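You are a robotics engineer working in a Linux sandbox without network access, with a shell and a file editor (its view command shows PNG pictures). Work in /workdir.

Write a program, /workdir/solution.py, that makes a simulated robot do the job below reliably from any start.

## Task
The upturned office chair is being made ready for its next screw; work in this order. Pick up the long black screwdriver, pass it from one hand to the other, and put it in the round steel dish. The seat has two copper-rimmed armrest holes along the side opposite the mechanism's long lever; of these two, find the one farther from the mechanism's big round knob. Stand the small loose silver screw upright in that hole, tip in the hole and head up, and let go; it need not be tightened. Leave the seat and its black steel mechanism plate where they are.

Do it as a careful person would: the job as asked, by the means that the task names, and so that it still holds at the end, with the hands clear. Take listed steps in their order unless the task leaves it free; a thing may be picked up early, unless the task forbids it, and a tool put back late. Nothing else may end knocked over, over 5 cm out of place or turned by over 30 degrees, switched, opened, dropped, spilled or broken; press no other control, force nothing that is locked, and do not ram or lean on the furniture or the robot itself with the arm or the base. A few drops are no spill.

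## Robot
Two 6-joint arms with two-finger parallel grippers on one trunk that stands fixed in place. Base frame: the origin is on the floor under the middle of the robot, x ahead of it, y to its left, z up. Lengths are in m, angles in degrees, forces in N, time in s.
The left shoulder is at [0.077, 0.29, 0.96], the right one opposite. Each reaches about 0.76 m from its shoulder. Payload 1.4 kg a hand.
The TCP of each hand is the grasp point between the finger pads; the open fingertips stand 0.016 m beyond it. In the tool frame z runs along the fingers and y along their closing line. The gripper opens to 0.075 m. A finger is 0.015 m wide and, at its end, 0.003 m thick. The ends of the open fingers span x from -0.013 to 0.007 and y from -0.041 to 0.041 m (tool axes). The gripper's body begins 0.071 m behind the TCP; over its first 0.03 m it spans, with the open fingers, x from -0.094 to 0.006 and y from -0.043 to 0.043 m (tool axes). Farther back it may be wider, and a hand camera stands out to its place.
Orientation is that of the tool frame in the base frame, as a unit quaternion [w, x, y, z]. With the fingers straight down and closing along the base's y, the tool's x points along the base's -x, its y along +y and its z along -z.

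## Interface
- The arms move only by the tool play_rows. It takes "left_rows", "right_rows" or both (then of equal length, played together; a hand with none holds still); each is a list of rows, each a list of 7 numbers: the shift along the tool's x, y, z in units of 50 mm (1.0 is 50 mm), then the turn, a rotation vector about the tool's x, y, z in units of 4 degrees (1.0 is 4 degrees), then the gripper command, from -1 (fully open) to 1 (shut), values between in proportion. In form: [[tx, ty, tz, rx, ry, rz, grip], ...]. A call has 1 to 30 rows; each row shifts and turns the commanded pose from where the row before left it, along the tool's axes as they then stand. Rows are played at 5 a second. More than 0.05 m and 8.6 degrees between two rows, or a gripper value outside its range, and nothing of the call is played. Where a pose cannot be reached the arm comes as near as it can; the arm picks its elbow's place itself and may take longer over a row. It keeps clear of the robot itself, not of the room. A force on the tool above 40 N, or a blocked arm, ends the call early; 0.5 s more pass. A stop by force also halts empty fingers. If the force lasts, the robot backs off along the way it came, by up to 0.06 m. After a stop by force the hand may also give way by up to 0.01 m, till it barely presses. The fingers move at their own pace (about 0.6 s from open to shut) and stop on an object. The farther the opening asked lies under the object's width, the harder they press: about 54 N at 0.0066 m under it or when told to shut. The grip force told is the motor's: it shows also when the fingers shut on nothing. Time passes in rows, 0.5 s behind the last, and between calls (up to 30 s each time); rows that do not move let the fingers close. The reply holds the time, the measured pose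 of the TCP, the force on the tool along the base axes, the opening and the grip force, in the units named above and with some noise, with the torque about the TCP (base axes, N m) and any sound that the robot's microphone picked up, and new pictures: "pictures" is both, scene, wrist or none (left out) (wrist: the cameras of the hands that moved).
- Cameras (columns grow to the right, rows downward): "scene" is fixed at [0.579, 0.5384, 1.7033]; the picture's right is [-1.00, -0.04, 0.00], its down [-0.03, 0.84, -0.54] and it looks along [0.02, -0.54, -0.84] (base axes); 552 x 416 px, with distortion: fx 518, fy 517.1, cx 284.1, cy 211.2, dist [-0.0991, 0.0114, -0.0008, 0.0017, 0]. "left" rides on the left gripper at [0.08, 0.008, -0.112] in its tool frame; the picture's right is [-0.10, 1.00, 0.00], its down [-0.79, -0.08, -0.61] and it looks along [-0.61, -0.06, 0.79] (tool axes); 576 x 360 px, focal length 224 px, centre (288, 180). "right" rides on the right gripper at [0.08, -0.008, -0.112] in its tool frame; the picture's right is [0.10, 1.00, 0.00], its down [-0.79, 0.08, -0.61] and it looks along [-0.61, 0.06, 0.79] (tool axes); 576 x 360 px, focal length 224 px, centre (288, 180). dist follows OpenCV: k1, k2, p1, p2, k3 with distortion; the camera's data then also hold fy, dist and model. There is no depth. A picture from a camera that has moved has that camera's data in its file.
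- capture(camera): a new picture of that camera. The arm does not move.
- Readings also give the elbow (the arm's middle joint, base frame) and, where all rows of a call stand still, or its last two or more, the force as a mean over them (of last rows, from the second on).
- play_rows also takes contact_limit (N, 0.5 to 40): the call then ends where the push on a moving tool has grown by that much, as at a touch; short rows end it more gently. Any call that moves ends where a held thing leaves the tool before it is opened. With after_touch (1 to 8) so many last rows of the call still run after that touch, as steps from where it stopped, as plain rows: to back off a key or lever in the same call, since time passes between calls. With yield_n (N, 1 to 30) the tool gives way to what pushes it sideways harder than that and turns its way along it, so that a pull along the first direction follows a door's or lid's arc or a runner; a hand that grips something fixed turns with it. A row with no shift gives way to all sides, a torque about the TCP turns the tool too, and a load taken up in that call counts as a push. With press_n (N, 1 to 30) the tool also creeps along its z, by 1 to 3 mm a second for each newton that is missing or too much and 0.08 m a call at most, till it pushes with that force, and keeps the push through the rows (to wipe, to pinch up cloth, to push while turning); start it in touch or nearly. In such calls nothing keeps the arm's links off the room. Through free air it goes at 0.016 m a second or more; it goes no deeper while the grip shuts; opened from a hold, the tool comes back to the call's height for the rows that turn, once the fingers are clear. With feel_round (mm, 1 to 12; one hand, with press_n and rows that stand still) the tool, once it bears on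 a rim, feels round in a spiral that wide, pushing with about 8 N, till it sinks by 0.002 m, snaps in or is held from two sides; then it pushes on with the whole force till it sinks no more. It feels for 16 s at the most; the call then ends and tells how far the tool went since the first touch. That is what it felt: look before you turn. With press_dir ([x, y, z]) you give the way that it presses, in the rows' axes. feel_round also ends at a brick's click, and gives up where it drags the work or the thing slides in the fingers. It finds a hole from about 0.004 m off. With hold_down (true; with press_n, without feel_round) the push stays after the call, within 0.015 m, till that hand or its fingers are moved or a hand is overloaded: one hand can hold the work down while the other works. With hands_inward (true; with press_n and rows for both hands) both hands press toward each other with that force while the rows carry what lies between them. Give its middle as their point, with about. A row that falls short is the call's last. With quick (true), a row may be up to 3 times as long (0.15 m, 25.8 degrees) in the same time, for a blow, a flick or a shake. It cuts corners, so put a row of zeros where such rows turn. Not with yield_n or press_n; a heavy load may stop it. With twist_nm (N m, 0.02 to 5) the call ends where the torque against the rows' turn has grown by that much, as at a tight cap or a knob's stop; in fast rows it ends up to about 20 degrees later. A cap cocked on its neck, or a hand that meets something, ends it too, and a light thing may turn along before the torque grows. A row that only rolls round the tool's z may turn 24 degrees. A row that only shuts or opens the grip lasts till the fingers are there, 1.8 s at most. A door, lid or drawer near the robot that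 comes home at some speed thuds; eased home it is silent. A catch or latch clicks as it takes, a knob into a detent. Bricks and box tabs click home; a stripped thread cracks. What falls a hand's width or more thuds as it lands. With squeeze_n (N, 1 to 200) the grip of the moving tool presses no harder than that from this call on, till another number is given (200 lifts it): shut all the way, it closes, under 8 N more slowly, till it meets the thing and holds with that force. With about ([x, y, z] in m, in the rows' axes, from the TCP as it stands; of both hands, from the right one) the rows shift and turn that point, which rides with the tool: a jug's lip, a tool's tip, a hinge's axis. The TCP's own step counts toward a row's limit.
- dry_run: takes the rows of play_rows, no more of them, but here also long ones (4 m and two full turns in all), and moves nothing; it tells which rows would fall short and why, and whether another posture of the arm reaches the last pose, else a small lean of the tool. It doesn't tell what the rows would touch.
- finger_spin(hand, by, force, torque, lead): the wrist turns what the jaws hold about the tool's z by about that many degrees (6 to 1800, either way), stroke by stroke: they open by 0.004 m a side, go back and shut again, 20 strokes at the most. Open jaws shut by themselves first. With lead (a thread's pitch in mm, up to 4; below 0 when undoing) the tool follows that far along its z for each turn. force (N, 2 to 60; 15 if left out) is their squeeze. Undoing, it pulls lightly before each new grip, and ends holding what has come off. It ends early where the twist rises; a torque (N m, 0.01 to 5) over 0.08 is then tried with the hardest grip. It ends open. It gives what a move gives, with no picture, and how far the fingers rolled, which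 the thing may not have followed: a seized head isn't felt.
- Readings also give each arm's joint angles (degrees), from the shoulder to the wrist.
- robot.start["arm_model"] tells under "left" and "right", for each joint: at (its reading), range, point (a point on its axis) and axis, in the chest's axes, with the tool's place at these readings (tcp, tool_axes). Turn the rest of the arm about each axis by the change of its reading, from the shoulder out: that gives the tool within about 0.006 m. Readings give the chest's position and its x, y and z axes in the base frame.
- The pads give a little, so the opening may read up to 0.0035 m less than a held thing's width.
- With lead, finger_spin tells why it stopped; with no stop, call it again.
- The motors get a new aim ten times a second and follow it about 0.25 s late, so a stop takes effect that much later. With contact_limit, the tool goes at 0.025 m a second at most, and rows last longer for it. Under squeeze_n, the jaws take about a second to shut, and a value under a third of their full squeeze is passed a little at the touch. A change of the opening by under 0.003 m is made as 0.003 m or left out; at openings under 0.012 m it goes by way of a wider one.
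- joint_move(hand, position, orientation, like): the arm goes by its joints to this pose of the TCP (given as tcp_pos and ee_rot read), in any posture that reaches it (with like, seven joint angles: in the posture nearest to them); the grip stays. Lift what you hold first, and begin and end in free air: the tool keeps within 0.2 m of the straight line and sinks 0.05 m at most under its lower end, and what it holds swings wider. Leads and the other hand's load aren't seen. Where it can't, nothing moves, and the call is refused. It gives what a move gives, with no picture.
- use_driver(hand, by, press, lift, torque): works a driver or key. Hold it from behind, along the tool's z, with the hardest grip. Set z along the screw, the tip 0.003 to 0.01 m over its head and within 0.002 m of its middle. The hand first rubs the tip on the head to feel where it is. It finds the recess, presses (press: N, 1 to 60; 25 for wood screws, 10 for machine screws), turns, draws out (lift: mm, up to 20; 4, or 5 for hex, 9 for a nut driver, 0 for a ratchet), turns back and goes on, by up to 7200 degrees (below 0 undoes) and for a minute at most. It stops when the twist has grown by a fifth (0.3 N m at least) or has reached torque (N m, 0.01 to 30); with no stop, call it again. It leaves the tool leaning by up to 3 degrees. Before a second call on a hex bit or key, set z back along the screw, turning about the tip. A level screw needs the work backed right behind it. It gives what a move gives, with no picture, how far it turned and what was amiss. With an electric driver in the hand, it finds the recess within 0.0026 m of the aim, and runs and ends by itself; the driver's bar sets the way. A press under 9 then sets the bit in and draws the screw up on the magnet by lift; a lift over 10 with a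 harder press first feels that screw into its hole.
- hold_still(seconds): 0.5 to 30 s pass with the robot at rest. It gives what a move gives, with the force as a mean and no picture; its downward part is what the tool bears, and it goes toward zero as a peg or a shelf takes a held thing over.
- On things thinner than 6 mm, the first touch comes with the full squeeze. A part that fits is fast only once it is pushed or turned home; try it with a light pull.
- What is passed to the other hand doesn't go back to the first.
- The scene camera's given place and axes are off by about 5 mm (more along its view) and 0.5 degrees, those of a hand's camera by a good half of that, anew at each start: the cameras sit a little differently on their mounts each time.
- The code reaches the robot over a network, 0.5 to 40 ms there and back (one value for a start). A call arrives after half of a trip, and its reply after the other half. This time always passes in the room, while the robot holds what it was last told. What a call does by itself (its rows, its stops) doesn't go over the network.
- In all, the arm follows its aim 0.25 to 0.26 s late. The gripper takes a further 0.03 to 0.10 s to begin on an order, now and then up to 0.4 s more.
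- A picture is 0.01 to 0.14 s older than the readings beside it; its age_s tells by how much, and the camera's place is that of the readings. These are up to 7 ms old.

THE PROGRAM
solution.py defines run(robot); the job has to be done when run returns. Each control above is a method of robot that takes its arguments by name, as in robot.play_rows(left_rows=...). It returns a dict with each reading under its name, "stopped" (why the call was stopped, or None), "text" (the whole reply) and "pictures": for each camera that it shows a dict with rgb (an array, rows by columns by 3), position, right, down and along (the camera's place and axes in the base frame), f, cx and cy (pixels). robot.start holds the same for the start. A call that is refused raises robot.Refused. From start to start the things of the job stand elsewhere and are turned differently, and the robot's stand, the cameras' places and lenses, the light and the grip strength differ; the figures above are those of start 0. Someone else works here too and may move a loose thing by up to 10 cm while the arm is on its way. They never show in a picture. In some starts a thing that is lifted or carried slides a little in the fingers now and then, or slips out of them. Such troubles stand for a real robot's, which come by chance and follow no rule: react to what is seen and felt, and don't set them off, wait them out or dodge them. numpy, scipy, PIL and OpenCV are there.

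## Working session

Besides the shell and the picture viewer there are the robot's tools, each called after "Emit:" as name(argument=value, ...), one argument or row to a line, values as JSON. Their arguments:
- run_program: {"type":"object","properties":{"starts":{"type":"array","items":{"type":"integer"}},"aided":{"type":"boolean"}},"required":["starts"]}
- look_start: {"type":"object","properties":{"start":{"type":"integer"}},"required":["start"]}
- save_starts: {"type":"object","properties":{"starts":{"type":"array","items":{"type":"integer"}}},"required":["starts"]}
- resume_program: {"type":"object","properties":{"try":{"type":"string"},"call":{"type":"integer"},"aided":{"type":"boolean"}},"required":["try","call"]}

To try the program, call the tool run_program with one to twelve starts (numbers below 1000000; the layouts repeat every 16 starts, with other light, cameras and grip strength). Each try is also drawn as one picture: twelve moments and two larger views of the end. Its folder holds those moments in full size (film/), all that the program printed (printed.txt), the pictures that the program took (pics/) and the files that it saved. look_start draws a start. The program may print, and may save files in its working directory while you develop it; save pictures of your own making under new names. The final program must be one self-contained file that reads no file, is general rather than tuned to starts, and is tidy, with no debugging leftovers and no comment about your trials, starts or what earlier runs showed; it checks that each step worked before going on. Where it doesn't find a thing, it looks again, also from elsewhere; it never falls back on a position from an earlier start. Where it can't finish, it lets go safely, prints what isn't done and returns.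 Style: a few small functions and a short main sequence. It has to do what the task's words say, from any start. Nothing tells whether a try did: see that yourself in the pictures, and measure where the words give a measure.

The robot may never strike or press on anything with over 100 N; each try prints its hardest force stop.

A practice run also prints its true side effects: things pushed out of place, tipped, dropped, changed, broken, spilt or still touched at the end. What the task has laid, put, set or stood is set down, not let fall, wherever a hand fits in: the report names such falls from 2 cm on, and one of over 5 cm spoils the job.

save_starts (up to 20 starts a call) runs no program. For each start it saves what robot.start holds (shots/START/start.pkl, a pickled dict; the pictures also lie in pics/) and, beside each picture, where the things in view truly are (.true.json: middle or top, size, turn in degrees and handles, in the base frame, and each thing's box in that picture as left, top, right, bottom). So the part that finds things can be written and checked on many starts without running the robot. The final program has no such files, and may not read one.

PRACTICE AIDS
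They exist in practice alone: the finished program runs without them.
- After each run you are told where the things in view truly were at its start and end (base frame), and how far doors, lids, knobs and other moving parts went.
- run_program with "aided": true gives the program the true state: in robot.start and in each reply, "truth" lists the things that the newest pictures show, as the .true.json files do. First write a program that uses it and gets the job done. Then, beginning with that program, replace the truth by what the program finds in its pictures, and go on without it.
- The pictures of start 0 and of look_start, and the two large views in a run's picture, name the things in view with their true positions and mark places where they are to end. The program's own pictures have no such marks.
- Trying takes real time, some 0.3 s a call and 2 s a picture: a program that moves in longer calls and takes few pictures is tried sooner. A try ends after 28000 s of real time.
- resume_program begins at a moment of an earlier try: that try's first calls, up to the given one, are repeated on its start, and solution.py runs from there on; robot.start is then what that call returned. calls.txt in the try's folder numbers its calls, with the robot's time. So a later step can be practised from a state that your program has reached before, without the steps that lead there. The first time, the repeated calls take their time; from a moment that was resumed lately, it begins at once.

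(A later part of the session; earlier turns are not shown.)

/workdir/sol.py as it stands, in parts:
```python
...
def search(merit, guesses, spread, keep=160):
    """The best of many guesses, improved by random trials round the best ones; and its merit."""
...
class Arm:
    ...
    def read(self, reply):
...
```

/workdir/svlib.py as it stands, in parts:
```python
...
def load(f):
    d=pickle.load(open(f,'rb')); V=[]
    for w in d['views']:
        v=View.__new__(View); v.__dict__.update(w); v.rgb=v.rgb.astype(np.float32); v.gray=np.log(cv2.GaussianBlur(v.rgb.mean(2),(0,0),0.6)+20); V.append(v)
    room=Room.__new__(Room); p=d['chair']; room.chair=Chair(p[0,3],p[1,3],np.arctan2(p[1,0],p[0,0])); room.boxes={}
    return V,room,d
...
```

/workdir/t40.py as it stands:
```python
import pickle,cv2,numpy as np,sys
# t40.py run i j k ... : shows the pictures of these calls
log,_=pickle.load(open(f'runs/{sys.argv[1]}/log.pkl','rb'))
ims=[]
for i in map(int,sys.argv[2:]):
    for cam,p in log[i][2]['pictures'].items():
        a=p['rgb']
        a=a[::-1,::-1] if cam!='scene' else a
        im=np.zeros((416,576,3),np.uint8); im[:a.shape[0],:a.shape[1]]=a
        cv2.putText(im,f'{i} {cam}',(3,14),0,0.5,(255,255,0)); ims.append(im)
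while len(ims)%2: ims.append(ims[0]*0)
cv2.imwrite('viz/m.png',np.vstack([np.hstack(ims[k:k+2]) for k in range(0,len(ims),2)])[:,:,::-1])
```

Emit:
run_program(
  starts=[189,207,220,221,222,223,224,225],
  aided=true,
)

```text
start 189: the program ran to its end; ended at 820 s after 254 calls; force stops 0; side effects: none; picture: runs/038_start189/film.png
truly, at the start (base frame, m): black screwdriver middle [0.701, -0.08, 0.831], turned -84.0 degrees; screw dish middle [0.82, 0.237, 0.772], turned 103.0 degrees; loose screw middle [0.626, -0.073, 0.83], turned -64.0 degrees; chair seat middle [0.843, -0.13, 0.788], turned -90.0 degrees; chair mechanism middle [0.836, -0.119, 0.84], turned -90.0 degrees; castor socket middle [0.488, -0.066, 1.229], turned to -0.0 degrees (shut 0.0, open 360.0)
truly, at the end (base frame, m): black screwdriver middle [0.769, 0.221, 0.792], turned -14.0 degrees; screw dish middle [0.818, 0.24, 0.772], turned 106.0 degrees; loose screw middle [0.626, -0.073, 0.83], turned -64.0 degrees; leverless-side knobless-end armrest nut middle [0.65, -0.032, 0.819], turned -90.0 degrees; chair seat middle [0.843, -0.13, 0.788], turned -90.0 degrees; chair mechanism middle [0.836, -0.119, 0.84], turned -90.0 degrees; leverless-side knob-end plate screw middle [0.761, -0.224, 0.824], turned 90.0 degrees
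truly, parts that move: castor socket turns from 0 (shut) to 360 (open) degrees: -0 at the start, -0 to -0 on the way, -0 at the end; tilt housing turns from 0 (shut) to 12 (open) degrees: -0 at the start, -0 to -0 on the way, -0 at the end; tilt tension knob turns from 0 (shut) to 1800 (open) degrees: 720 at the start, 720 to 720 on the way, 720 at the end; gas lift slides from 0 (shut) to 100 (open) mm: 70 at the start, 70 to 70 on the way, 70 at the end; castor socket turns from 0 (shut) to 360 (open) degrees: -0 at the start, -0 to -0 on the way, -0 at the end; star base turns from 0 (shut) to 360 (open) degrees: 40 at the start, 40 to 40 on the way, 40 at the end; castor socket turns from 0 (shut) to 360 (open) degrees: -0 at the start, -0 to -0 on the way, -0 at the end; height lever turns from 0 (shut) to 7 (open) degrees: -0 at the start, -0 to -0 on the way, -0 at the end
STOP call 24 play_rows stopped in row 8 (right hand): the held thing left the tool; the commanded pose is now the measured one
STOP call 71 play_rows stopped in row 1 (left hand): the held thing left the tool; the commanded pose is now the measured one
Stopped because the left hand cannot reach where it has to go. Not done: Put the screwdriver in the dish. Stand the screw in its hole.

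start 207: the program ran to its end; ended at 211 s after 107 calls; force stops 0; side effects: none; picture: runs/038_start207/film.png
truly, at the start (base frame, m): black screwdriver middle [0.651, -0.28, 0.831], turned -84.0 degrees; screw dish middle [0.663, 0.032, 0.772], turned -93.0 degrees; loose screw middle [0.718, -0.125, 0.83], turned -124.0 degrees; chair seat middle [0.793, -0.33, 0.788], turned -90.0 degrees; chair mechanism middle [0.786, -0.319, 0.84], turned -90.0 degrees; castor socket middle [0.438, -0.266, 1.229], turned to -0.0 degrees (shut 0.0, open 360.0)
truly, at the end (base frame, m): black screwdriver middle [0.62, 0.049, 0.792], turned -26.0 degrees; screw dish middle [0.664, 0.031, 0.772], turned -92.0 degrees; loose screw middle [0.599, -0.232, 0.826], turned -127.0 degrees; chair seat middle [0.793, -0.33, 0.788], turned -90.0 degrees; chair mechanism middle [0.786, -0.319, 0.84], turned -90.0 degrees; leverless-side knob-end plate screw middle [0.711, -0.424, 0.824], turned 90.0 degrees; castor socket middle [0.438, -0.266, 1.229], turned to -0.0 degrees (shut 0.0, open 360.0); tilt tension knob middle [0.783, -0.397, 0.912], turned to 720.0 degrees (shut 0.0, open 1800.0); leverless-side knobless-end plate screw middle [0.711, -0.214, 0.824], turned 90.0 degrees; tilt housing middle [0.785, -0.338, 0.877], turned to -0.0 degrees (shut 0.0, open 12.0); gas lift middle [0.783, -0.311, 1.113], slid to 0.07 (shut 0.0, open 0.1); cream curtain cloth middle [0.813, 0.4, 0.751], its own corners [[0.55, 0.6, 0.714], [0.544, 0.229, 0.744], [1.069, 0.24, 0.751], [1.093, 0.604, 0.75]], 99% lying open
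truly, parts that move: castor socket turns from 0 (shut) to 360 (open) degrees: -0 at the start, -0 to -0 on the way, -0 at the end; tilt tension knob turns from 0 (shut) to 1800 (open) degrees: 720 at the start, 720 to 720 on the way, 720 at the end; tilt housing turns from 0 (shut) to 12 (open) degrees: -0 at the start, -0 to -0 on the way, -0 at the end; gas lift slides from 0 (shut) to 100 (open) mm: 70 at the start, 70 to 70 on the way, 70 at the end; castor socket turns from 0 (shut) to 360 (open) degrees: -0 at the start, -0 to -0 on the way, -0 at the end; castor socket turns from 0 (shut) to 360 (open) degrees: -0 at the start, -0 to -0 on the way, -0 at the end; star base turns from 0 (shut) to 360 (open) degrees: 40 at the start, 40 to 40 on the way, 40 at the end; height lever turns from 0 (shut) to 7 (open) degrees: -0 at the start, -0 to -0 on the way, -0 at the end

start 220: the simulator could not run this start; take another

start 221: the program ran to its end; ended at 215 s after 114 calls; force stops 0; side effects: none; picture: runs/038_start221/film.png
truly, at the start (base frame, m): black screwdriver middle [0.701, -0.08, 0.831], turned -84.0 degrees; screw dish middle [0.82, 0.237, 0.772], turned 103.0 degrees; loose screw middle [0.626, -0.073, 0.83], turned -64.0 degrees; chair seat middle [0.843, -0.13, 0.788], turned -90.0 degrees; chair mechanism middle [0.836, -0.119, 0.84], turned -90.0 degrees; castor socket middle [0.488, -0.066, 1.229], turned to -0.0 degrees (shut 0.0, open 360.0)
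truly, at the end (base frame, m): black screwdriver middle [0.787, 0.241, 0.791], turned -3.0 degrees; screw dish middle [0.821, 0.237, 0.772], turned 103.0 degrees; loose screw middle [0.649, -0.032, 0.826], turned -60.0 degrees; chair seat middle [0.843, -0.13, 0.788], turned -90.0 degrees; chair mechanism middle [0.836, -0.119, 0.84], turned -90.0 degrees; leverless-side knob-end plate screw middle [0.761, -0.224, 0.824], turned 90.0 degrees
truly, parts that move: castor socket turns from 0 (shut) to 360 (open) degrees: -0 at the start, -0 to -0 on the way, -0 at the end; tilt housing turns from 0 (shut) to 12 (open) degrees: -0 at the start, -0 to -0 on the way, -0 at the end; tilt lock slides from 0 (shut) to 12 (open) mm: 0 at the start, 0 to 0 on the way, 0 at the end; tilt tension knob turns from 0 (shut) to 1800 (open) degrees: 720 at the start, 720 to 720 on the way, 720 at the end; gas lift slides from 0 (shut) to 100 (open) mm: 70 at the start, 70 to 70 on the way, 70 at the end; castor socket turns from 0 (shut) to 360 (open) degrees: -0 at the start, -0 to -0 on the way, -0 at the end; star base turns from 0 (shut) to 360 (open) degrees: 40 at the start, 40 to 40 on the way, 40 at the end; castor socket turns from 0 (shut) to 360 (open) degrees: -0 at the start, -0 to -0 on the way, -0 at the end

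start 222: the program ran to its end; ended at 220 s after 108 calls; force stops 0; side effects: none; picture: runs/038_start222/film.png
truly, at the start (base frame, m): black screwdriver middle [0.601, -0.18, 0.831], turned -84.0 degrees; screw dish middle [0.725, 0.13, 0.772], turned -90.0 degrees; loose screw middle [0.562, -0.013, 0.83], turned -94.0 degrees; chair seat middle [0.743, -0.23, 0.788], turned -90.0 degrees; chair mechanism middle [0.736, -0.219, 0.84], turned -90.0 degrees; castor socket middle [0.388, -0.166, 1.229], turned to -0.0 degrees (shut 0.0, open 360.0); castor socket middle [0.583, -0.525, 1.229], turned to -0.0 degrees (shut 0.0, open 360.0)
truly, at the end (base frame, m): black screwdriver middle [0.69, 0.136, 0.79], turned -16.0 degrees; screw dish middle [0.725, 0.13, 0.772], turned -90.0 degrees; loose screw middle [0.549, -0.132, 0.826], turned -115.0 degrees; chair seat middle [0.743, -0.23, 0.788], turned -90.0 degrees; chair mechanism middle [0.736, -0.219, 0.84], turned -90.0 degrees; leverless-side knob-end plate screw middle [0.661, -0.324, 0.824], turned 90.0 degrees; castor socket middle [0.583, -0.525, 1.229], turned to -0.0 degrees (shut 0.0, open 360.0); tilt tension knob middle [0.733, -0.297, 0.912], turned to 720.0 degrees (shut 0.0, open 1800.0); tilt housing middle [0.735, -0.238, 0.877], turned to -0.0 degrees (shut 0.0, open 12.0); cream curtain cloth middle [0.763, 0.5, 0.751], its own corners [[0.501, 0.7, 0.714], [0.494, 0.329, 0.744], [1.019, 0.34, 0.751], [1.043, 0.704, 0.75]], 99% lying open; leatherette sheet middle [0.753, 0.324, 0.75], its own corners [[0.482, 0.5, 0.738], [0.529, 0.132, 0.751], [1.01, 0.142, 0.75], [1.03, 0.52, 0.75]], 100% lying open; castor socket middle [0.388, -0.166, 1.229],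 turned to -0.0 degrees (shut 0.0, open 360.0); leverless-side knobless-end plate screw middle [0.661, -0.114, 0.824], turned 90.0 degrees; gas lift middle [0.733, -0.211, 1.113], slid to 0.07 (shut 0.0, open 0.1); tilt lock middle [0.786, -0.212, 0.852], slid to 0.0 (shut 0.0, open 0.012)
truly, parts that move: castor socket turns from 0 (shut) to 360 (open) degrees: -0 at the start, -0 to -0 on the way, -0 at the end; castor socket turns from 0 (shut) to 360 (open) degrees: -0 at the start, -0 to -0 on the way, -0 at the end; tilt tension knob turns from 0 (shut) to 1800 (open) degrees: 720 at the start, 720 to 720 on the way, 720 at the end; tilt housing turns from 0 (shut) to 12 (open) degrees: -0 at the start, -0 to -0 on the way, -0 at the end; gas lift slides from 0 (shut) to 100 (open) mm: 70 at the start, 70 to 70 on the way, 70 at the end; tilt lock slides from 0 (shut) to 12 (open) mm: 0 at the start, 0 to 0 on the way, 0 at the end; castor socket turns from 0 (shut) to 360 (open) degrees: -0 at the start, -0 to -0 on the way, -0 at the end; star base turns from 0 (shut) to 360 (open) degrees: 40 at the start, 40 to 40 on the way, 40 at the end

start 223: the program ran to its end; ended at 284 s after 139 calls; force stops 0; side effects: none; picture: runs/038_start223/film.png
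truly, at the start (base frame, m): black screwdriver middle [0.651, -0.28, 0.831], turned -84.0 degrees; screw dish middle [0.663, 0.032, 0.772], turned -93.0 degrees; loose screw middle [0.718, -0.125, 0.83], turned -124.0 degrees; chair seat middle [0.793, -0.33, 0.788], turned -90.0 degrees; chair mechanism middle [0.786, -0.319, 0.84], turned -90.0 degrees
truly, at the end (base frame, m): black screwdriver middle [0.63, 0.048, 0.791], turned -23.0 degrees; screw dish middle [0.663, 0.032, 0.772], turned -93.0 degrees; loose screw middle [0.599, -0.232, 0.826], turned -128.0 degrees; chair seat middle [0.793, -0.33, 0.788], turned -90.0 degrees; chair mechanism middle [0.786, -0.319, 0.84], turned -90.0 degrees; leverless-side knob-end plate screw middle [0.711, -0.424, 0.824], turned 90.0 degrees; tilt tension knob middle [0.783, -0.397, 0.912], turned to 720.0 degrees (shut 0.0, open 1800.0); tilt housing middle [0.785, -0.338, 0.877], turned to -0.0 degrees (shut 0.0, open 12.0); leverless-side knobless-end plate screw middle [0.711, -0.214, 0.824], turned 90.0 degrees; cream curtain cloth middle [0.813, 0.4, 0.751], its own corners [[0.551, 0.6, 0.714], [0.544, 0.229, 0.744], [1.069, 0.24, 0.751], [1.093, 0.604, 0.75]], 99% lying open; gas lift middle [0.783, -0.311, 1.113], slid to 0.07 (shut 0.0, open 0.1); tilt lock middle [0.836, -0.312, 0.852], slid to 0.0 (shut 0.0, open 0.012)
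truly, parts that move: tilt tension knob turns from 0 (shut) to 1800 (open) degrees: 720 at the start, 720 to 720 on the way, 720 at the end; tilt housing turns from 0 (shut) to 12 (open) degrees: -0 at the start, -0 to -0 on the way, -0 at the end; gas lift slides from 0 (shut) to 100 (open) mm: 70 at the start, 70 to 70 on the way, 70 at the end; tilt lock slides from 0 (shut) to 12 (open) mm: 0 at the start, 0 to 0 on the way, 0 at the end; castor socket turns from 0 (shut) to 360 (open) degrees: -0 at the start, -0 to -0 on the way, -0 at the end; star base turns from 0 (shut) to 360 (open) degrees: 40 at the start, 40 to 40 on the way, 40 at the end; height lever turns from 0 (shut) to 7 (open) degrees: -0 at the start, -0 to -0 on the way, -0 at the end
STOP call 26 play_rows stopped in row 12 (right hand): the held thing left the tool; the commanded pose is now the measured one

start 224: the simulator could not run this start; take another

start 225: the program ran to its end; ended at 218 s after 114 calls; force stops 0; side effects: none; picture: runs/038_start225/film.png
truly, at the start (base frame, m): black screwdriver middle [0.651, -0.18, 0.831], turned -84.0 degrees; screw dish middle [0.709, 0.132, 0.772], turned 85.0 degrees; loose screw middle [0.573, -0.111, 0.83], turned 112.0 degrees; chair seat middle [0.793, -0.23, 0.788], turned -90.0 degrees; chair mechanism middle [0.786, -0.219, 0.84], turned -90.0 degrees; castor socket middle [0.438, -0.166, 1.229], turned to -0.0 degrees (shut 0.0, open 360.0)
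truly, at the end (base frame, m): black screwdriver middle [0.677, 0.146, 0.791], turned -12.0 degrees; screw dish middle [0.711, 0.131, 0.772], turned 86.0 degrees; loose screw middle [0.599, -0.132, 0.826], turned 109.0 degrees; chair seat middle [0.793, -0.23, 0.788], turned -90.0 degrees; chair mechanism middle [0.786, -0.219, 0.84], turned -90.0 degrees; leverless-side knob-end plate screw middle [0.711, -0.324, 0.824], turned 90.0 degrees; castor socket middle [0.633, -0.525, 1.229], turned to -0.0 degrees (shut 0.0, open 360.0); tilt tension knob middle [0.783, -0.297, 0.912], turned to 720.0 degrees (shut 0.0, open 1800.0); castor socket middle [0.438, -0.166, 1.229], turned to -0.0 degrees (shut 0.0, open 360.0); tilt housing middle [0.785, -0.238, 0.877], turned to -0.0 degrees (shut 0.0, open 12.0); cream curtain cloth middle [0.813, 0.5, 0.751], its own corners [[0.55, 0.699, 0.714], [0.544, 0.328, 0.744], [1.069, 0.34, 0.751], [1.093, 0.705, 0.75]], 99% lying open; leatherette sheet middle [0.804, 0.324, 0.75], its own corners [[0.531, 0.499, 0.738], [0.58, 0.131, 0.751], [1.061, 0.142, 0.75], [1.08, 0.52, 0.75]], 100% lying open
truly, parts that move: castor socket turns from 0 (shut) to 360 (open) degrees: -0 at the start, -0 to -0 on the way, -0 at the end; castor socket turns from 0 (shut) to 360 (open) degrees: -0 at the start, -0 to -0 on the way, -0 at the end; castor socket turns from 0 (shut) to 360 (open) degrees: -0 at the start, -0 to -0 on the way, -0 at the end; tilt tension knob turns from 0 (shut) to 1800 (open) degrees: 720 at the start, 720 to 720 on the way, 720 at the end; tilt housing turns from 0 (shut) to 12 (open) degrees: -0 at the start, -0 to -0 on the way, -0 at the end; castor socket turns from 0 (shut) to 360 (open) degrees: -0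 at the start, -0 to -0 on the way, -0 at the end; gas lift slides from 0 (shut) to 100 (open) mm: 70 at the start, 70 to 70 on the way, 70 at the end; star base turns from 0 (shut) to 360 (open) degrees: 40 at the start, 40 to 40 on the way, 40 at the end
```

```bash
cd /workdir; cut -c1-200 runs/038_start189/notes.txt | head -90; python3 trouble.py 038 | cut -c1-400
```

```text
[2] right mount [-1.8  0.7  1.4] [0.98, 0.95]
[4] left mount [ 2.7  2.5 -1.3] [0.98, 0.95]
[5] dish 0.68 0 err [1.2 1.1 0. ] tilt 1
[12] standing 1.27 err [-0.4  1.2  0.3] tilt 0
[12] driver 0.91 [0.9, 0.87, 0.8] err [ 0.6  0.5 -0.2] tilt 5
[12] pick spin -38 lean 0 merit -2.43
[14] refit 0.59 err [-1.7  0.2 -0.2] tilt 5
[16] refit 0.58 err [-1.9  0.5 -0.2] tilt 5
[20] gripped 0.0326 off [0.1 0.9 0.7] elbow 45
[22] in hand [ 52.1   0.  -10.7]
[23] dish 0.68 0 err [1.2 1.1 0. ] tilt 1
[23] handover [-0.152, 0.045, 0.06] [128.  -0. -58.  -0.] [-0.]
[24] SHORT stopped in row 8 (right hand): the held thing left the tool; the commanded pose is now the measured one []
[24] FAILED the screwdriver slipped out of the right hand
[35] standing 1.26 err [-0.7  1.2  0.3] tilt 0
[35] driver 0.90 [0.91, 0.87, 0.82] err [ 1.   0.1 -0.2] tilt 90
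[35] pick spin -45 lean 10 merit -2.11
[37] refit 0.56 err [ 0.2 -0.1 -0.2] tilt 90
[39] refit 0.56 err [ 0.2 -0.3 -0.2] tilt 90
[43] gripped 0.0317 off [-1.4  1.6  1. ] elbow 54
[45] in hand [ 52.9   0.  -12.8]
[46] dish 0.68 0 err [1.1 1.1 0. ] tilt 1
[46] handover [-0.159, 0.015, 0.06] [128.   0. -60.   0.] [-0.]
[50] gauged 0.57 38 [ 55.    0.  -15.6] err [ 0.9 -1.5 -1.6] tilt 75
[52] for taker 0.71 elbow 76 err [-0.1 -0.7 -1.7] tilt 75
[56] for taker 0.66 elbow 75 err [ 0.6 -0.4 -2.8] tilt 75
[60] taker width 0.0048 [1.3 0.6 0.1]
[65] dish 0.69 0 err [0.2 2.7 0. ] tilt 1
[69] below 0.64 0 err [-4.1  1.7  0. ] tilt 1 err [-1.5  0.6 -4.9] tilt 73
[71] SHORT stopped in row 1 (left hand): the held thing left the tool; the commanded pose is now the measured one []
[71] FAILED the screwdriver slipped out of the left hand
[76] dish 0.69 0 err [0.  3.1 0. ] tilt 1
[80] laid 0.57
[87] standing 1.24 err [-0.2  0.9  0.3] tilt 0
[87] driver -0.08 [0.42, 0.77, 0.43] err [ -89.2 -110.2   38.8] tilt 170
[94] standing 1.18 err [-0.8 -0.1  0.3] tilt 0
[94] driver -0.12 [0.29, 0.69, 0.6] err [   6.7 -578.2   38.8] tilt 170
[101] standing 0.19 err [-0.7 -0.9  0.3] tilt 0
[101] driver -0.10 [0.47, 0.72, 0.42] err [ -5.6 -97.9  38.8] tilt 170
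[110] standing -0.42 err [-11.1 -76.4   0.3] tilt 0
[110] driver -0.17 [0.61, 0.4, 0.53] err [   1.8 -582.5   38.8] tilt 170
[110] FAILED the screwdriver was not found
[111] dish 0.69 0 err [0.2 3.  0. ] tilt 1
[115] laid 0.57
[122] standing 1.28 err [0.2 0.5 0.3] tilt 0
[122] driver -0.15 [0.43, 0.72, 0.4] err [ -99.1 -115.7   38.8] tilt 170
[130] standing 1.16 err [-0.7 -0.4  0.3] tilt 0
[130] driver 0.00 [0.47, 0.67, 0.56] err [  -0.3 -576.7   38.8] tilt 170
[130] pick spin 0 lean 0 merit -100.00
[130] FAILED the left hand cannot reach where it has to go
[131] dish 0.69 0 err [0. 3. 0.] tilt 1
[135] laid 0.58
[142] standing 1.25 err [-0.6  1.4  0.3] tilt 0
[142] driver -0.06 [0.45, 0.8, 0.39] err [ -90.6 -112.6   38.8] tilt 170
[149] standing 1.22 err [-0.8 -0.   0.3] tilt 0
[149] driver -0.07 [0.35, 0.7, 0.58] err [   1.8 -577.9   38.8] tilt 170
[156] standing 0.16 err [-0.1  1.8  0.3] tilt 0
[156] driver -0.05 [0.57, 0.24, 0.56] err [  60.2 -223.6   38.8] tilt 170
[165] standing -0.31 err [-2.6  2.2  0.3] tilt 0
[165] driver -0.15 [0.64, 0.38, 0.53] err [   4.8 -582.9   38.8] tilt 170
[165] FAILED the screwdriver was not found
[166] dish 0.69 0 err [0. 3. 0.] tilt 1
[170] laid 0.57
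[177] standing 1.29 err [0.4 0.2 0.3] tilt 0
[177] driver -0.14 [0.47, 0.69, 0.41] err [ -91.3 -112.7   38.8] tilt 170
[184] standing 1.25 err [-0.7 -0.2  0.3] tilt 0
[184] driver -0.01 [0.44, 0.7, 0.56] err [  -0.7 -576.9   38.8] tilt 170
[191] standing 0.22 err [0.1 1.4 0.3] tilt 0
[191] driver -0.08 [0.47, 0.74, 0.41] err [ -5.4 -98.8  38.8] tilt 170
[200] standing -0.45 err [ -9.9 -75.8   0.3] tilt 0
[200] driver -0.30 [0.44, 0.52, 0.29] err [ -44.7 -301.3   38.8] tilt 170
[200] FAILED the screwdriver was not found
[201] dish 0.68 0 err [0.2 3.  0. ] tilt 1
[205] laid 0.57
[212] standing 1.29 err [ 0.2 -0.1  0.3] tilt 0
[212] driver -0.13 [0.45, 0.71, 0.41] err [ -99.  -116.2   38.8] tilt 170
[219] standing 1.26 err [-1.1 -0.   0.3] tilt 0
[219] driver -0.06 [0.37, 0.69, 0.58] err [   2.3 -577.6   38.8] tilt 170
[226] standing 0.18 err [1.  0.  0.3] tilt 0
[226] driver -0.12 [0.47, 0.7, 0.42] err [ -4.7 -98.4  38.8] tilt 170
[235] standing -0.34 err [-11.1 -68.2   0.3] tilt 0
[235] driver -0.24 [0.47, 0.48, 0.37] err [ -19.4 -309.8   38.8] tilt 170
[235] FAILED the screwdriver was not found
[236] dish 0.69 0 err [0.  3.1 0. ] tilt 1
[240] laid 0.57
[247] standing 1.23 err [0.2 0.8 0.3] tilt 0
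[247] driver -0.07 [0.45, 0.79, 0.39] err [ -91.8 -113.1   38.8] tilt 170
[254] standing 1.25 err [-0.5 -0.1  0.3] tilt 0
[254] driver 0.05 [0.48, 0.69, 0.58] err [   1.3 -577.3   38.8] tilt 170
[254] pick spin 0 lean 0 merit -100.00
038_start189 255 taps [] missed 0 | [24] FAILED the screwdriver slipped out of the right hand | [71] FAILED the screwdriver slipped out of the left hand | [110] FAILED the screwdriver was not found | [130] FAILED the left hand cannot reach where it has to go | [165] FAILED the screwdriver was not found | [200] FAILED the screwdriver was not found | [235] FAILED the screwdriver was not found | [254
038_start207 108 taps [1] missed 0
038_start221 115 taps [1] missed 0
038_start222 109 taps [1] missed 0
038_start223 140 taps [1] missed 0 | [0] right TIGHT [-20.9  -9.5   2.1   9.3  15.6  25.7  38.1  52.2  67.2 | [26] FAILED the screwdriver slipped out of the right hand
038_start225 115 taps [1] missed 0
```

```bash
cd /workdir; python3 - <<'E'
import pickle,numpy as np
np.set_printoptions(precision=4,suppress=True,linewidth=200)
log,_=pickle.load(open('runs/038_start189/log.pkl','rb'))
for i in range(58,82):
    n,k,o=log[i]
    T={t['name']:t for t in o.get('truth') or []}
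    d=T.get('black screwdriver',{}); s=T.get('screw dish',{})
    print(i,n,[ (kk,len(v)) for kk,v in k.items() if 'rows' in kk],list(o.get('pictures') or []),o.get('t'),o.get('left_tcp_pos'),o.get('left_grip_width'),o.get('left_ft_force'),d.get('centre'),d.get('tilt'),s.get('centre'))
print(log[71][2]['text'][:900]); print(log[70][1]); print(log[71][1])
E
python3 t40.py 038_start189 68 69 76 78 80
```

```text
58 play_rows [('left_rows', 3)] [] 141.5 [0.6257, -0.0403, 0.8755] 0.04 [-5.0, 1.8, -0.5] [0.664, -0.088, 0.878] 75 [0.82, 0.237, 0.772]
59 play_rows [('left_rows', 4)] [] 143.0 [0.6264, -0.0387, 0.8757] 0.0048 [-4.7, 1.6, -0.7] [0.664, -0.088, 0.878] 75 [0.82, 0.237, 0.772]
60 play_rows [('left_rows', 4)] [] 144.3 [0.6264, -0.0387, 0.8758] 0.0048 [-5.2, 0.8, 0.8] [0.664, -0.088, 0.878] 75 [0.82, 0.237, 0.772]
61 play_rows [('right_rows', 3)] [] 145.4 [0.6262, -0.0386, 0.8755] 0.0048 [-5.1, 1.1, 0.0] [0.664, -0.088, 0.878] 75 [0.82, 0.237, 0.772]
62 play_rows [('right_rows', 4)] [] 147.0 [0.6247, -0.0379, 0.8734] 0.0048 [-4.7, 1.6, -0.4] [0.662, -0.087, 0.875] 75 [0.82, 0.237, 0.772]
63 play_rows [('right_rows', 5)] [] 148.5 [0.6247, -0.0379, 0.8733] 0.0048 [-4.2, 1.7, 0.4] [0.662, -0.087, 0.875] 75 [0.82, 0.237, 0.772]
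64 play_rows [('right_rows', 18)] [] 153.1 [0.6247, -0.0377, 0.8731] 0.0048 [-4.4, 2.1, -0.3] [0.662, -0.087, 0.875] 75 [0.82, 0.237, 0.772]
65 capture [] ['scene'] None None None None [0.662, -0.087, 0.875] 75 [0.82, 0.237, 0.772]
66 play_rows [('left_rows', 15)] [] 157.5 [0.712, 0.245, 0.8831] 0.0048 [-1.9, 0.4, -2.6] [0.775, 0.239, 0.876] 73 [0.82, 0.237, 0.772]
67 play_rows [('left_rows', 5)] [] 159.1 [0.7179, 0.2494, 0.8344] 0.0048 [0.1, -0.5, 0.1] [0.781, 0.245, 0.83] 73 [0.82, 0.237, 0.772]
68 play_rows [('left_rows', 1)] ['left'] 159.8 [0.7178, 0.2494, 0.8343] 0.0048 [-0.1, -0.1, 0.7] [0.781, 0.245, 0.83] 73 [0.82, 0.237, 0.772]
69 capture [] ['scene'] None None None None [0.781, 0.245, 0.83] 73 [0.82, 0.237, 0.772]
70 play_rows [('left_rows', 4)] [] 161.8 [0.7177, 0.2447, 0.8096] 0.0061 [7.4, -0.6, 0.4] [0.776, 0.246, 0.792] 91 [0.82, 0.237, 0.772]
71 play_rows [('left_rows', 3)] [] 162.8 [0.7202, 0.2454, 0.8125] 0.0 [0.7, 0.5, 0.3] [0.767, 0.227, 0.792] 162 [0.818, 0.24, 0.772]
72 play_rows [('left_rows', 3)] [] 164.0 [0.7206, 0.2463, 0.8121] 0.0 [0.5, 0.1, 0.6] [0.767, 0.227, 0.792] 162 [0.818, 0.24, 0.772]
73 play_rows [('left_rows', 4)] [] 165.5 [0.7213, 0.2465, 0.8137] 0.0301 [0.4, -0.3, -0.2] [0.769, 0.221, 0.792] 170 [0.818, 0.24, 0.772]
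74 play_rows [('left_rows', 5)] [] 167.0 [0.6872, 0.2475, 0.8532] 0.0301 [5.6, 0.2, -0.5] [0.769, 0.221, 0.792] 170 [0.818, 0.24, 0.772]
75 play_rows [('left_rows', 17)] [] 171.5 [0.4141, 0.4453, 0.934] 0.0301 [3.9, 1.5, -0.5] [0.769, 0.221, 0.792] 170 [0.818, 0.24, 0.772]
76 capture [] ['scene'] None None None None [0.769, 0.221, 0.792] 170 [0.818, 0.24, 0.772]
77 play_rows [('left_rows', 18)] [] 176.9 [0.7099, 0.2465, 0.8473] 0.0301 [-7.6, 0.0, 0.3] [0.769, 0.221, 0.792] 170 [0.818, 0.24, 0.772]
78 play_rows [('left_rows', 1)] ['left'] 177.6 [0.7099, 0.2465, 0.8474] 0.0301 [-7.3, 0.3, 1.1] [0.769, 0.221, 0.792] 170 [0.818, 0.24, 0.772]
79 play_rows [('left_rows', 19)] [] 182.6 [0.4144, 0.4446, 0.9325] 0.0301 [2.9, 0.1, -0.4] [0.769, 0.221, 0.792] 170 [0.818, 0.24, 0.772]
80 capture [] ['scene'] None None None None [0.769, 0.221, 0.792] 170 [0.818, 0.24, 0.772]
81 play_rows [('left_rows', 23)] [] 188.9 [0.6121, 0.031, 0.9266] 0.0301 [-1.1, 1.4, -0.3] [0.769, 0.221, 0.792] 170 [0.818, 0.24, 0.772]
t: 162.8
left_tcp_pos: [0.7202, 0.2454, 0.8125]
left_ee_rot: [0.486, 0.037, 0.873, -0.009]
left_ft_force: [0.7, 0.5, 0.3]
left_ft_torque: [0.0, -0.02, -0.01]
left_grip_width: 0.0
left_grasp_force: 42.9
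left_joint angles: [5.1, 62.1, 0.0, 66.7, -6.9, 91.3, -0.5]
left_elbow: [0.3119, 0.2769, 1.083]
right_tcp_pos: [0.4166, -0.4379, 0.9438]
right_ee_rot: [0.584, 0.18, 0.785, -0.106]
right_ft_force: [-0.8, -0.2, 0.4]
right_ft_torque: [0.0, -0.01, 0.02]
right_grip_width: 0.0618
right_grasp_force: 0.1
right_joint angles: [-20.4, -10.2, 0.0, 154.2, -36.9, 92.6, 3.4]
right_elbow: [0.035, -0.291, 1.2199]
left joints allow a turn about the tool's z of: [120.0, -120.0]
chest position: [-0.0, 0.0001, 0.9599]
chest axes: [[1.0, 0.0, 0.0], [0.0, 1.0, 0.0], [0.0, 0.0, 1.0]]
stopped in row 1 (left hand): the held thing left the tool; the commanded pose is now the measured one
{'left_rows': [[0.134, -0.05, 0.07, 0.0675, -0.0325, 0.0325, 1.0], [0.272, -0.10400000000000001, 0.128, 0.135, -0.0625, 0.0675, 1.0], [0.138, -0.052000000000000005, 0.057999999999999996, 0.0675, -0.0325, 0.0325, 1.0], [0.0, 0.0, 0.0, -0.0, -0.0, -0.0, 1.0]]}
{'left_rows': [[-0.106, -0.002, -0.042, -0.05, 0.1375, -0.0225, 1.0], [-0.10400000000000001, -0.002, -0.046, -0.0525, 0.1375, -0.02, 1.0], [-0.0, -0.0, -0.0, 0.0, 0.0, -0.0, 1.0]]}
```

View /workdir/viz/m.png

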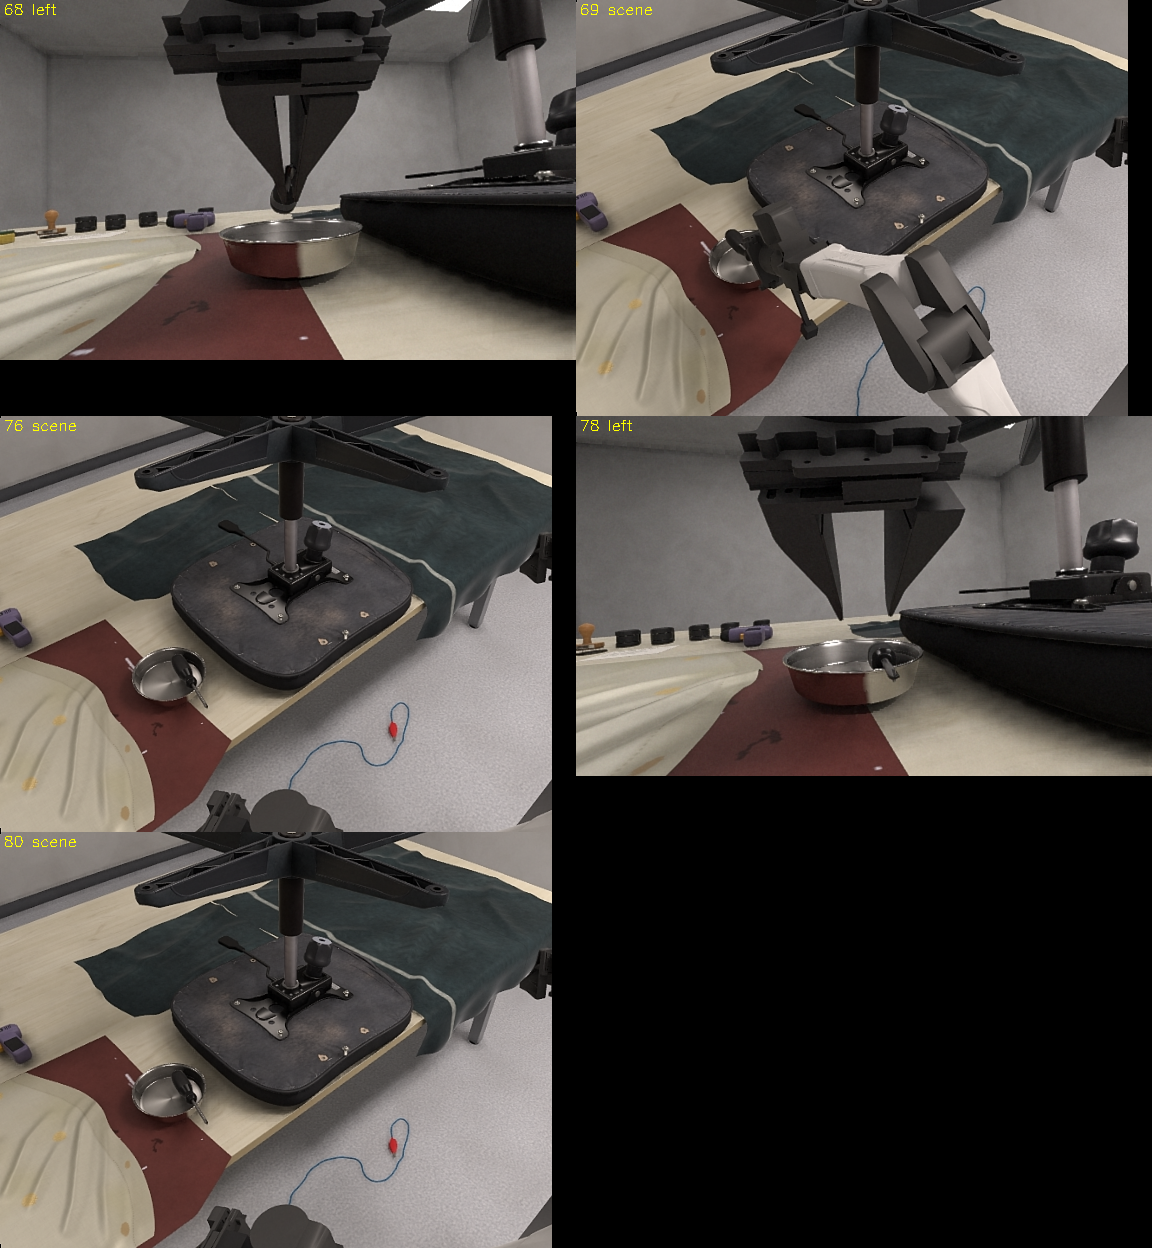

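```bash
cd /workdir; cat > slips.py <<'E'
import pickle,glob,numpy as np
for d in sorted(glob.glob('runs/0[23]*')):
    try: P=open(d+'/printed.txt').read()
    except Exception: continue
    if 'left the tool' not in P: continue
    log,_=pickle.load(open(d+'/log.pkl','rb')); o=[]
    for i,(n,k,r) in enumerate(log):
        if r.get('stopped') and 'left the tool' in r['stopped']:
            side='left' if 'left hand' in r['stopped'] else 'right'
            j=max(j for j in range(i) if log[j][2].get(side+'_grasp_force') is not None and log[j][2][side+'_grasp_force']<5)
            pts=[l[2][side+'_tcp_pos'] for l in log[j:i+1] if l[2].get(side+'_tcp_pos')]
            T=lambda r:{t['name']:t for t in r.get('truth') or []}
            c=[T(l[2]).get('black screwdriver',{}).get('centre') for l in (log[i-1],log[min(i+3,len(log)-1)])]
            o.append('%s@%d dt %.1f path %.2f w %.4f %s'%(side,i,r['t']-log[j][2]['t'],np.linalg.norm(np.diff(pts,axis=0),axis=1).sum(),log[i-1][2].get(side+'_grip_width') or -1,c))
    print(d[5:],*o,sep=' | ')
E
python3 slips.py; ls runs | grep -c '^0[23]'
```

```text
024_start10 | right@21 dt 5.0 path 0.05 w 0.0334 [[0.655, -0.179, 0.832], [0.661, -0.182, 0.832]] | right@41 dt 7.6 path 0.17 w 0.0326 [[0.655, -0.182, 0.865], [0.693, -0.115, 0.837]]
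024_start2 | right@65 dt 5.8 path 0.04 w 0.0109 [[0.697, 0.093, 0.79], [0.697, 0.093, 0.79]] | right@101 dt 14.5 path 0.14 w 0.0113 [[0.697, 0.093, 0.79], [0.697, 0.093, 0.79]]
024_start6 | right@75 dt 9.0 path 0.15 w 0.0112 [[0.615, 0.04, 0.792], [0.615, 0.04, 0.792]]
026_start10 | right@22 dt 6.7 path 0.04 w 0.0331 [[0.653, -0.18, 0.831], [0.66, -0.182, 0.831]]
027_start5 | left@173 dt 67.8 path 0.38 w 0.0112 [[0.722, 0.15, 0.79], [0.722, 0.15, 0.79]]
028_start105 | right@24 dt 6.4 path 0.04 w 0.0326 [[0.6, -0.13, 0.831], [0.597, -0.132, 0.831]]
029_start137 | right@28 dt 6.4 path 0.04 w 0.0322 [[0.602, -0.129, 0.831], [0.603, -0.129, 0.831]]
031_start147 | right@24 dt 6.5 path 0.05 w 0.0331 [[0.656, -0.229, 0.832], [0.673, -0.228, 0.831]]
031_start152 | right@102 dt 6.8 path 0.05 w 0.0197 [[0.558, 0.189, 0.792], [0.558, 0.189, 0.792]]
032_start154 | right@25 dt 6.9 path 0.04 w 0.0331 [[0.653, -0.179, 0.831], [0.693, -0.176, 0.831]]
032_start156 | right@23 dt 6.7 path 0.04 w 0.0330 [[0.603, -0.229, 0.832], [0.622, -0.227, 0.831]]
034_start167 | right@23 dt 6.5 path 0.04 w 0.0331 [[0.603, -0.228, 0.832], [0.605, -0.23, 0.831]]
034_start170 | right@25 dt 11.2 path 0.20 w -1.0000 [[0.652, -0.179, 0.871], [0.637, -0.028, 0.831]]
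035_start177 | right@26 dt 10.8 path 0.13 w -1.0000 [[0.648, -0.18, 0.86], [0.67, -0.131, 0.831]]
036_start140 | left@454 dt 2.0 path 0.01 w 0.0329 [[0.62, 0.083, 0.791], [0.62, 0.083, 0.791]]
038_start189 | right@24 dt 11.0 path 0.08 w -1.0000 [[0.699, -0.08, 0.87], [0.692, -0.03, 0.831]] | left@71 dt 1.0 path 0.00 w 0.0061 [[0.776, 0.246, 0.792], [0.769, 0.221, 0.792]]
038_start223 | right@26 dt 11.3 path 0.16 w -1.0000 [[0.648, -0.28, 0.862], [0.666, -0.191, 0.831]]
100
```

```bash
cd /workdir; cat > dips.py <<'E'
import pickle,glob,numpy as np,sys
# readings in which a hand told to stay shut has gone slack
for d in sorted(sum([glob.glob(f'runs/{p}*') for p in sys.argv[1:]],[])):
    try: log,_=pickle.load(open(d+'/log.pkl','rb'))
    except Exception: continue
    o=[]
    for side in 'left','right':
        cmd=-1; was=0; t0=0; w0=0
        for i,(n,k,r) in enumerate(log):
            rows=k.get(side+'_rows')
            if rows: cmd=rows[-1][6]
            f=r.get(side+'_grasp_force')
            if f is None: continue
            w=r[side+'_grip_width']
            if cmd<0.99: was=0; continue
            if was>20 and w0>0.002 and (f<0.7*was or abs(w-w0)>0.0007): o.append('%s@%d t+%.0f f %.0f>%.0f w %.1f>%.1f'%(side,i,r['t']-t0,was,f,w0*1e3,w*1e3))
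            if was<=20: t0=r['t']
            was=f; w0=w
    if o: print(d[5:],*o[:8],sep=' | ')
E
python3 dips.py 024 025 026 027 028 029 03
```

```text
024_start10 | right@21 t+3 f 51>39 w 33.4>0.0 | right@41 t+6 f 51>39 w 32.6>0.0
024_start2 | right@65 t+2 f 54>0 w 10.9>0.4 | right@101 t+10 f 54>41 w 11.3>0.0
024_start6 | right@75 t+5 f 55>0 w 11.2>0.9
026_start10 | right@22 t+3 f 48>38 w 33.1>0.0
027_start5 | left@173 t+64 f 49>39 w 11.2>0.0
027_start8 | right@28 t+11 f 52>46 w 33.0>31.7
028_start105 | right@24 t+3 f 57>46 w 32.6>0.0
028_start108 | right@24 t+9 f 53>48 w 32.6>31.7
029_start134 | right@28 t+11 f 54>54 w 31.9>29.6
029_start137 | right@28 t+2 f 57>25 w 32.2>0.0
031_start147 | right@24 t+3 f 50>40 w 33.1>0.0
031_start152 | right@102 t+3 f 53>42 w 19.7>0.0
031_start158 | right@28 t+10 f 50>50 w 32.8>29.3
032_start153 | right@26 t+10 f 57>59 w 32.7>29.6
032_start154 | right@25 t+3 f 49>39 w 33.1>0.0
032_start156 | right@23 t+3 f 53>42 w 33.0>0.0
034_start167 | right@23 t+3 f 50>39 w 33.1>0.0
034_start170 | right@25 t+8 f 47>36 w 32.9>0.0
035_start172 | right@26 t+8 f 49>54 w 31.9>29.4
035_start177 | right@26 t+7 f 55>45 w 33.2>0.0
037_start187 | right@25 t+11 f 54>53 w 32.6>29.4
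038_start189 | left@70 t+19 f 56>1 w 4.8>6.1 | right@24 t+7 f 55>43 w 32.6>0.0
038_start223 | right@26 t+8 f 56>44 w 32.9>0.0
038_start225 | left@47 t+4 f 59>59 w 5.7>4.8
```

```bash
cd /workdir; cat > t44.py <<'E'
import glob,re,numpy as np
rows=[]
for d in sorted(glob.glob('runs/0[23]*')):
    if int(d[5:8])<28: continue
    try: L=open(d+'/notes.txt').read().splitlines()
    except Exception: continue
    cur=None
    for l in L:
        m=re.search(r'pick spin (-?\d+) lean (-?\d+)',l)
        if m: cur=dict(run=d[5:],spin=int(m[1]),lean=int(m[2]),w=0,z=np.nan,g=np.nan,res='?'); rows.append(cur); continue
        if not cur or cur['res']!='?': continue
        m=re.search(r'gripped ([\d.]+) off \[(.*)\]',l)
        if m: cur['w']=float(m[1])*1e3; cur['off']=m[2]
        m=re.search(r'in hand \[(.*)\]',l)
        if m: cur['z']=float(m[1].split()[2])
        m=re.search(r'gauged \S+ \d+ \[([^\]]*)\]',l)
        if m: cur['g']=float(m[1].split()[2])
        if 'taker width' in l: cur['res']='ok'
        if 'slipped' in l: cur['res']='SLIP'
        elif 'FAILED' in l: cur['res']='fail'
for r in sorted(rows,key=lambda r:r['spin']):
    if r['w']: print('%-13s spin %3d lean %3d w %.1f z %5.1f gauged %5.1f %s'%(r['run'],r['spin'],r['lean'],r['w'],r['z'],r['g'],r['res']))
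E
python3 t44.py | paste - - | sed 's/_start/:/g; s/  */ /g'
```

```text
038:189 spin -45 lean 10 w 31.7 z -12.8 gauged -15.6 ok	028:109 spin -42 lean 0 w 31.9 z -13.3 gauged -15.6 ok
035:173 spin -38 lean 0 w 32.5 z -10.4 gauged -12.6 ok	037:189 spin -38 lean 0 w 32.6 z -10.9 gauged -12.4 ok
038:189 spin -38 lean 0 w 32.6 z -10.7 gauged nan SLIP	038:221 spin -38 lean 0 w 32.8 z -11.9 gauged -13.3 ok
028:101 spin -35 lean 5 w 32.8 z -10.9 gauged -17.1 ok	029:133 spin -32 lean 5 w 32.9 z -8.1 gauged -11.2 ok
030:149 spin -32 lean 5 w 32.9 z -10.6 gauged -13.6 ok	035:177 spin -32 lean 20 w 32.9 z -9.7 gauged -11.5 ok
036:181 spin -32 lean 5 w 33.0 z -8.0 gauged -9.7 ok	037:197 spin -32 lean 5 w 32.9 z -9.4 gauged -10.8 ok
037:213 spin -32 lean 5 w 32.8 z -9.1 gauged -13.5 ok	038:223 spin -32 lean 15 w 32.9 z -10.4 gauged -11.9 ok
031:147 spin -30 lean 30 w 32.8 z -8.0 gauged -10.9 ok	034:170 spin -30 lean 25 w 32.9 z -8.9 gauged -13.2 ok
036:161 spin -30 lean -5 w 33.1 z -7.7 gauged -9.8 ok	038:225 spin -30 lean -5 w 33.3 z -10.2 gauged -9.4 ok
028:111 spin -28 lean 15 w 32.8 z -8.2 gauged -11.9 ok	028:115 spin -28 lean 5 w 33.0 z -7.0 gauged -8.6 ok
028:128 spin -28 lean 0 w 33.2 z -7.5 gauged -9.2 ok	031:145 spin -28 lean 25 w 33.2 z -7.1 gauged -10.0 ok
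031:147 spin -28 lean -15 w 33.1 z nan gauged nan SLIP	032:154 spin -28 lean -20 w 33.1 z nan gauged nan SLIP
034:154 spin -28 lean -20 w 33.1 z -6.8 gauged -10.0 ok	035:177 spin -28 lean -15 w 33.2 z -9.7 gauged nan SLIP
037:207 spin -28 lean 20 w 32.9 z -7.5 gauged -11.6 ok	038:207 spin -28 lean 20 w 32.9 z -6.9 gauged -9.7 ok
028:114 spin -25 lean 5 w 33.0 z -7.5 gauged -15.4 ok	028:122 spin -25 lean 0 w 33.3 z -5.6 gauged -10.6 ok
029:143 spin -25 lean 20 w 32.6 z -8.1 gauged -9.5 ok	030:146 spin -25 lean 30 w 33.1 z -8.0 gauged -8.6 ok
032:156 spin -25 lean -35 w 33.5 z -6.8 gauged -11.2 ok	034:170 spin -25 lean -20 w 33.2 z -5.0 gauged nan SLIP
035:175 spin -25 lean 25 w 32.9 z -6.0 gauged -10.3 ok	035:176 spin -25 lean -20 w 33.2 z -7.4 gauged -10.0 ok
035:178 spin -25 lean 30 w 32.8 z -6.0 gauged -7.8 ok	035:179 spin -25 lean 30 w 33.1 z -5.8 gauged -8.3 ok
035:182 spin -25 lean -30 w 33.3 z -7.4 gauged -10.4 ok	037:186 spin -25 lean -20 w 33.3 z -8.4 gauged -10.5 ok
037:191 spin -25 lean 25 w 32.8 z -6.6 gauged -9.6 ok	037:202 spin -25 lean -20 w 33.3 z -7.3 gauged -10.6 ok
037:218 spin -25 lean -20 w 33.3 z -6.1 gauged -9.3 ok	038:223 spin -25 lean 30 w 32.9 z -5.4 gauged nan SLIP
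029:137 spin -22 lean -35 w 33.0 z -7.7 gauged -13.6 ok	034:166 spin -22 lean -25 w 33.3 z -6.0 gauged -8.9 ok
034:167 spin -22 lean -35 w 33.4 z -7.2 gauged -9.6 ok	032:156 spin -20 lean -35 w 33.0 z nan gauged nan SLIP
034:156 spin -20 lean -35 w 32.9 z -6.5 gauged -12.2 ok	034:167 spin -20 lean -30 w 33.1 z nan gauged nan SLIP
034:171 spin -20 lean -35 w 32.8 z -7.7 gauged -8.5 ok	035:174 spin -20 lean -35 w 33.1 z -8.0 gauged -13.5 ok
035:183 spin -20 lean -30 w 33.0 z -7.6 gauged -10.9 ok	036:140 spin -20 lean -35 w 32.9 z -7.2 gauged -10.1 ok
036:164 spin -20 lean -30 w 33.0 z -7.2 gauged -9.1 ok	037:184 spin -20 lean -30 w 33.1 z -6.8 gauged -10.4 ok
037:188 spin -20 lean -35 w 32.9 z -7.4 gauged -9.0 ok	028:105 spin -18 lean -5 w 32.6 z nan gauged nan SLIP
028:107 spin -18 lean -5 w 32.3 z -5.0 gauged -7.2 ok	028:108 spin -18 lean -5 w 32.6 z -5.1 gauged -6.7 ok
028:118 spin -18 lean 5 w 32.6 z -5.5 gauged -9.6 ok	029:132 spin -18 lean -25 w 32.7 z -6.1 gauged -6.4 ok
029:139 spin -18 lean -30 w 32.7 z -6.1 gauged -5.8 ok	029:140 spin -18 lean -30 w 32.5 z -6.2 gauged -8.4 ok
029:142 spin -18 lean -30 w 33.0 z -7.2 gauged -12.7 ok	031:152 spin -18 lean -35 w 32.6 z -7.7 gauged -7.5 ok
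031:158 spin -18 lean -35 w 32.8 z -8.2 gauged -15.7 ok	032:153 spin -18 lean -40 w 32.7 z -6.4 gauged -9.8 ok
034:168 spin -18 lean -30 w 32.7 z -7.7 gauged -10.8 ok	035:172 spin -18 lean -35 w 32.5 z -6.1 gauged -3.6 ok
035:180 spin -18 lean -30 w 32.7 z -7.1 gauged -8.6 ok	037:187 spin -18 lean -30 w 32.6 z -7.7 gauged -11.6 ok
037:190 spin -18 lean -30 w 32.6 z -8.0 gauged -6.3 ok	038:222 spin -18 lean -35 w 32.5 z -7.5 gauged -11.4 ok
028:105 spin -15 lean -10 w 32.2 z -4.4 gauged -6.7 ok	029:134 spin -15 lean 40 w 31.9 z -1.7 gauged -5.6 ok
029:137 spin -15 lean -30 w 32.2 z nan gauged nan SLIP	
```

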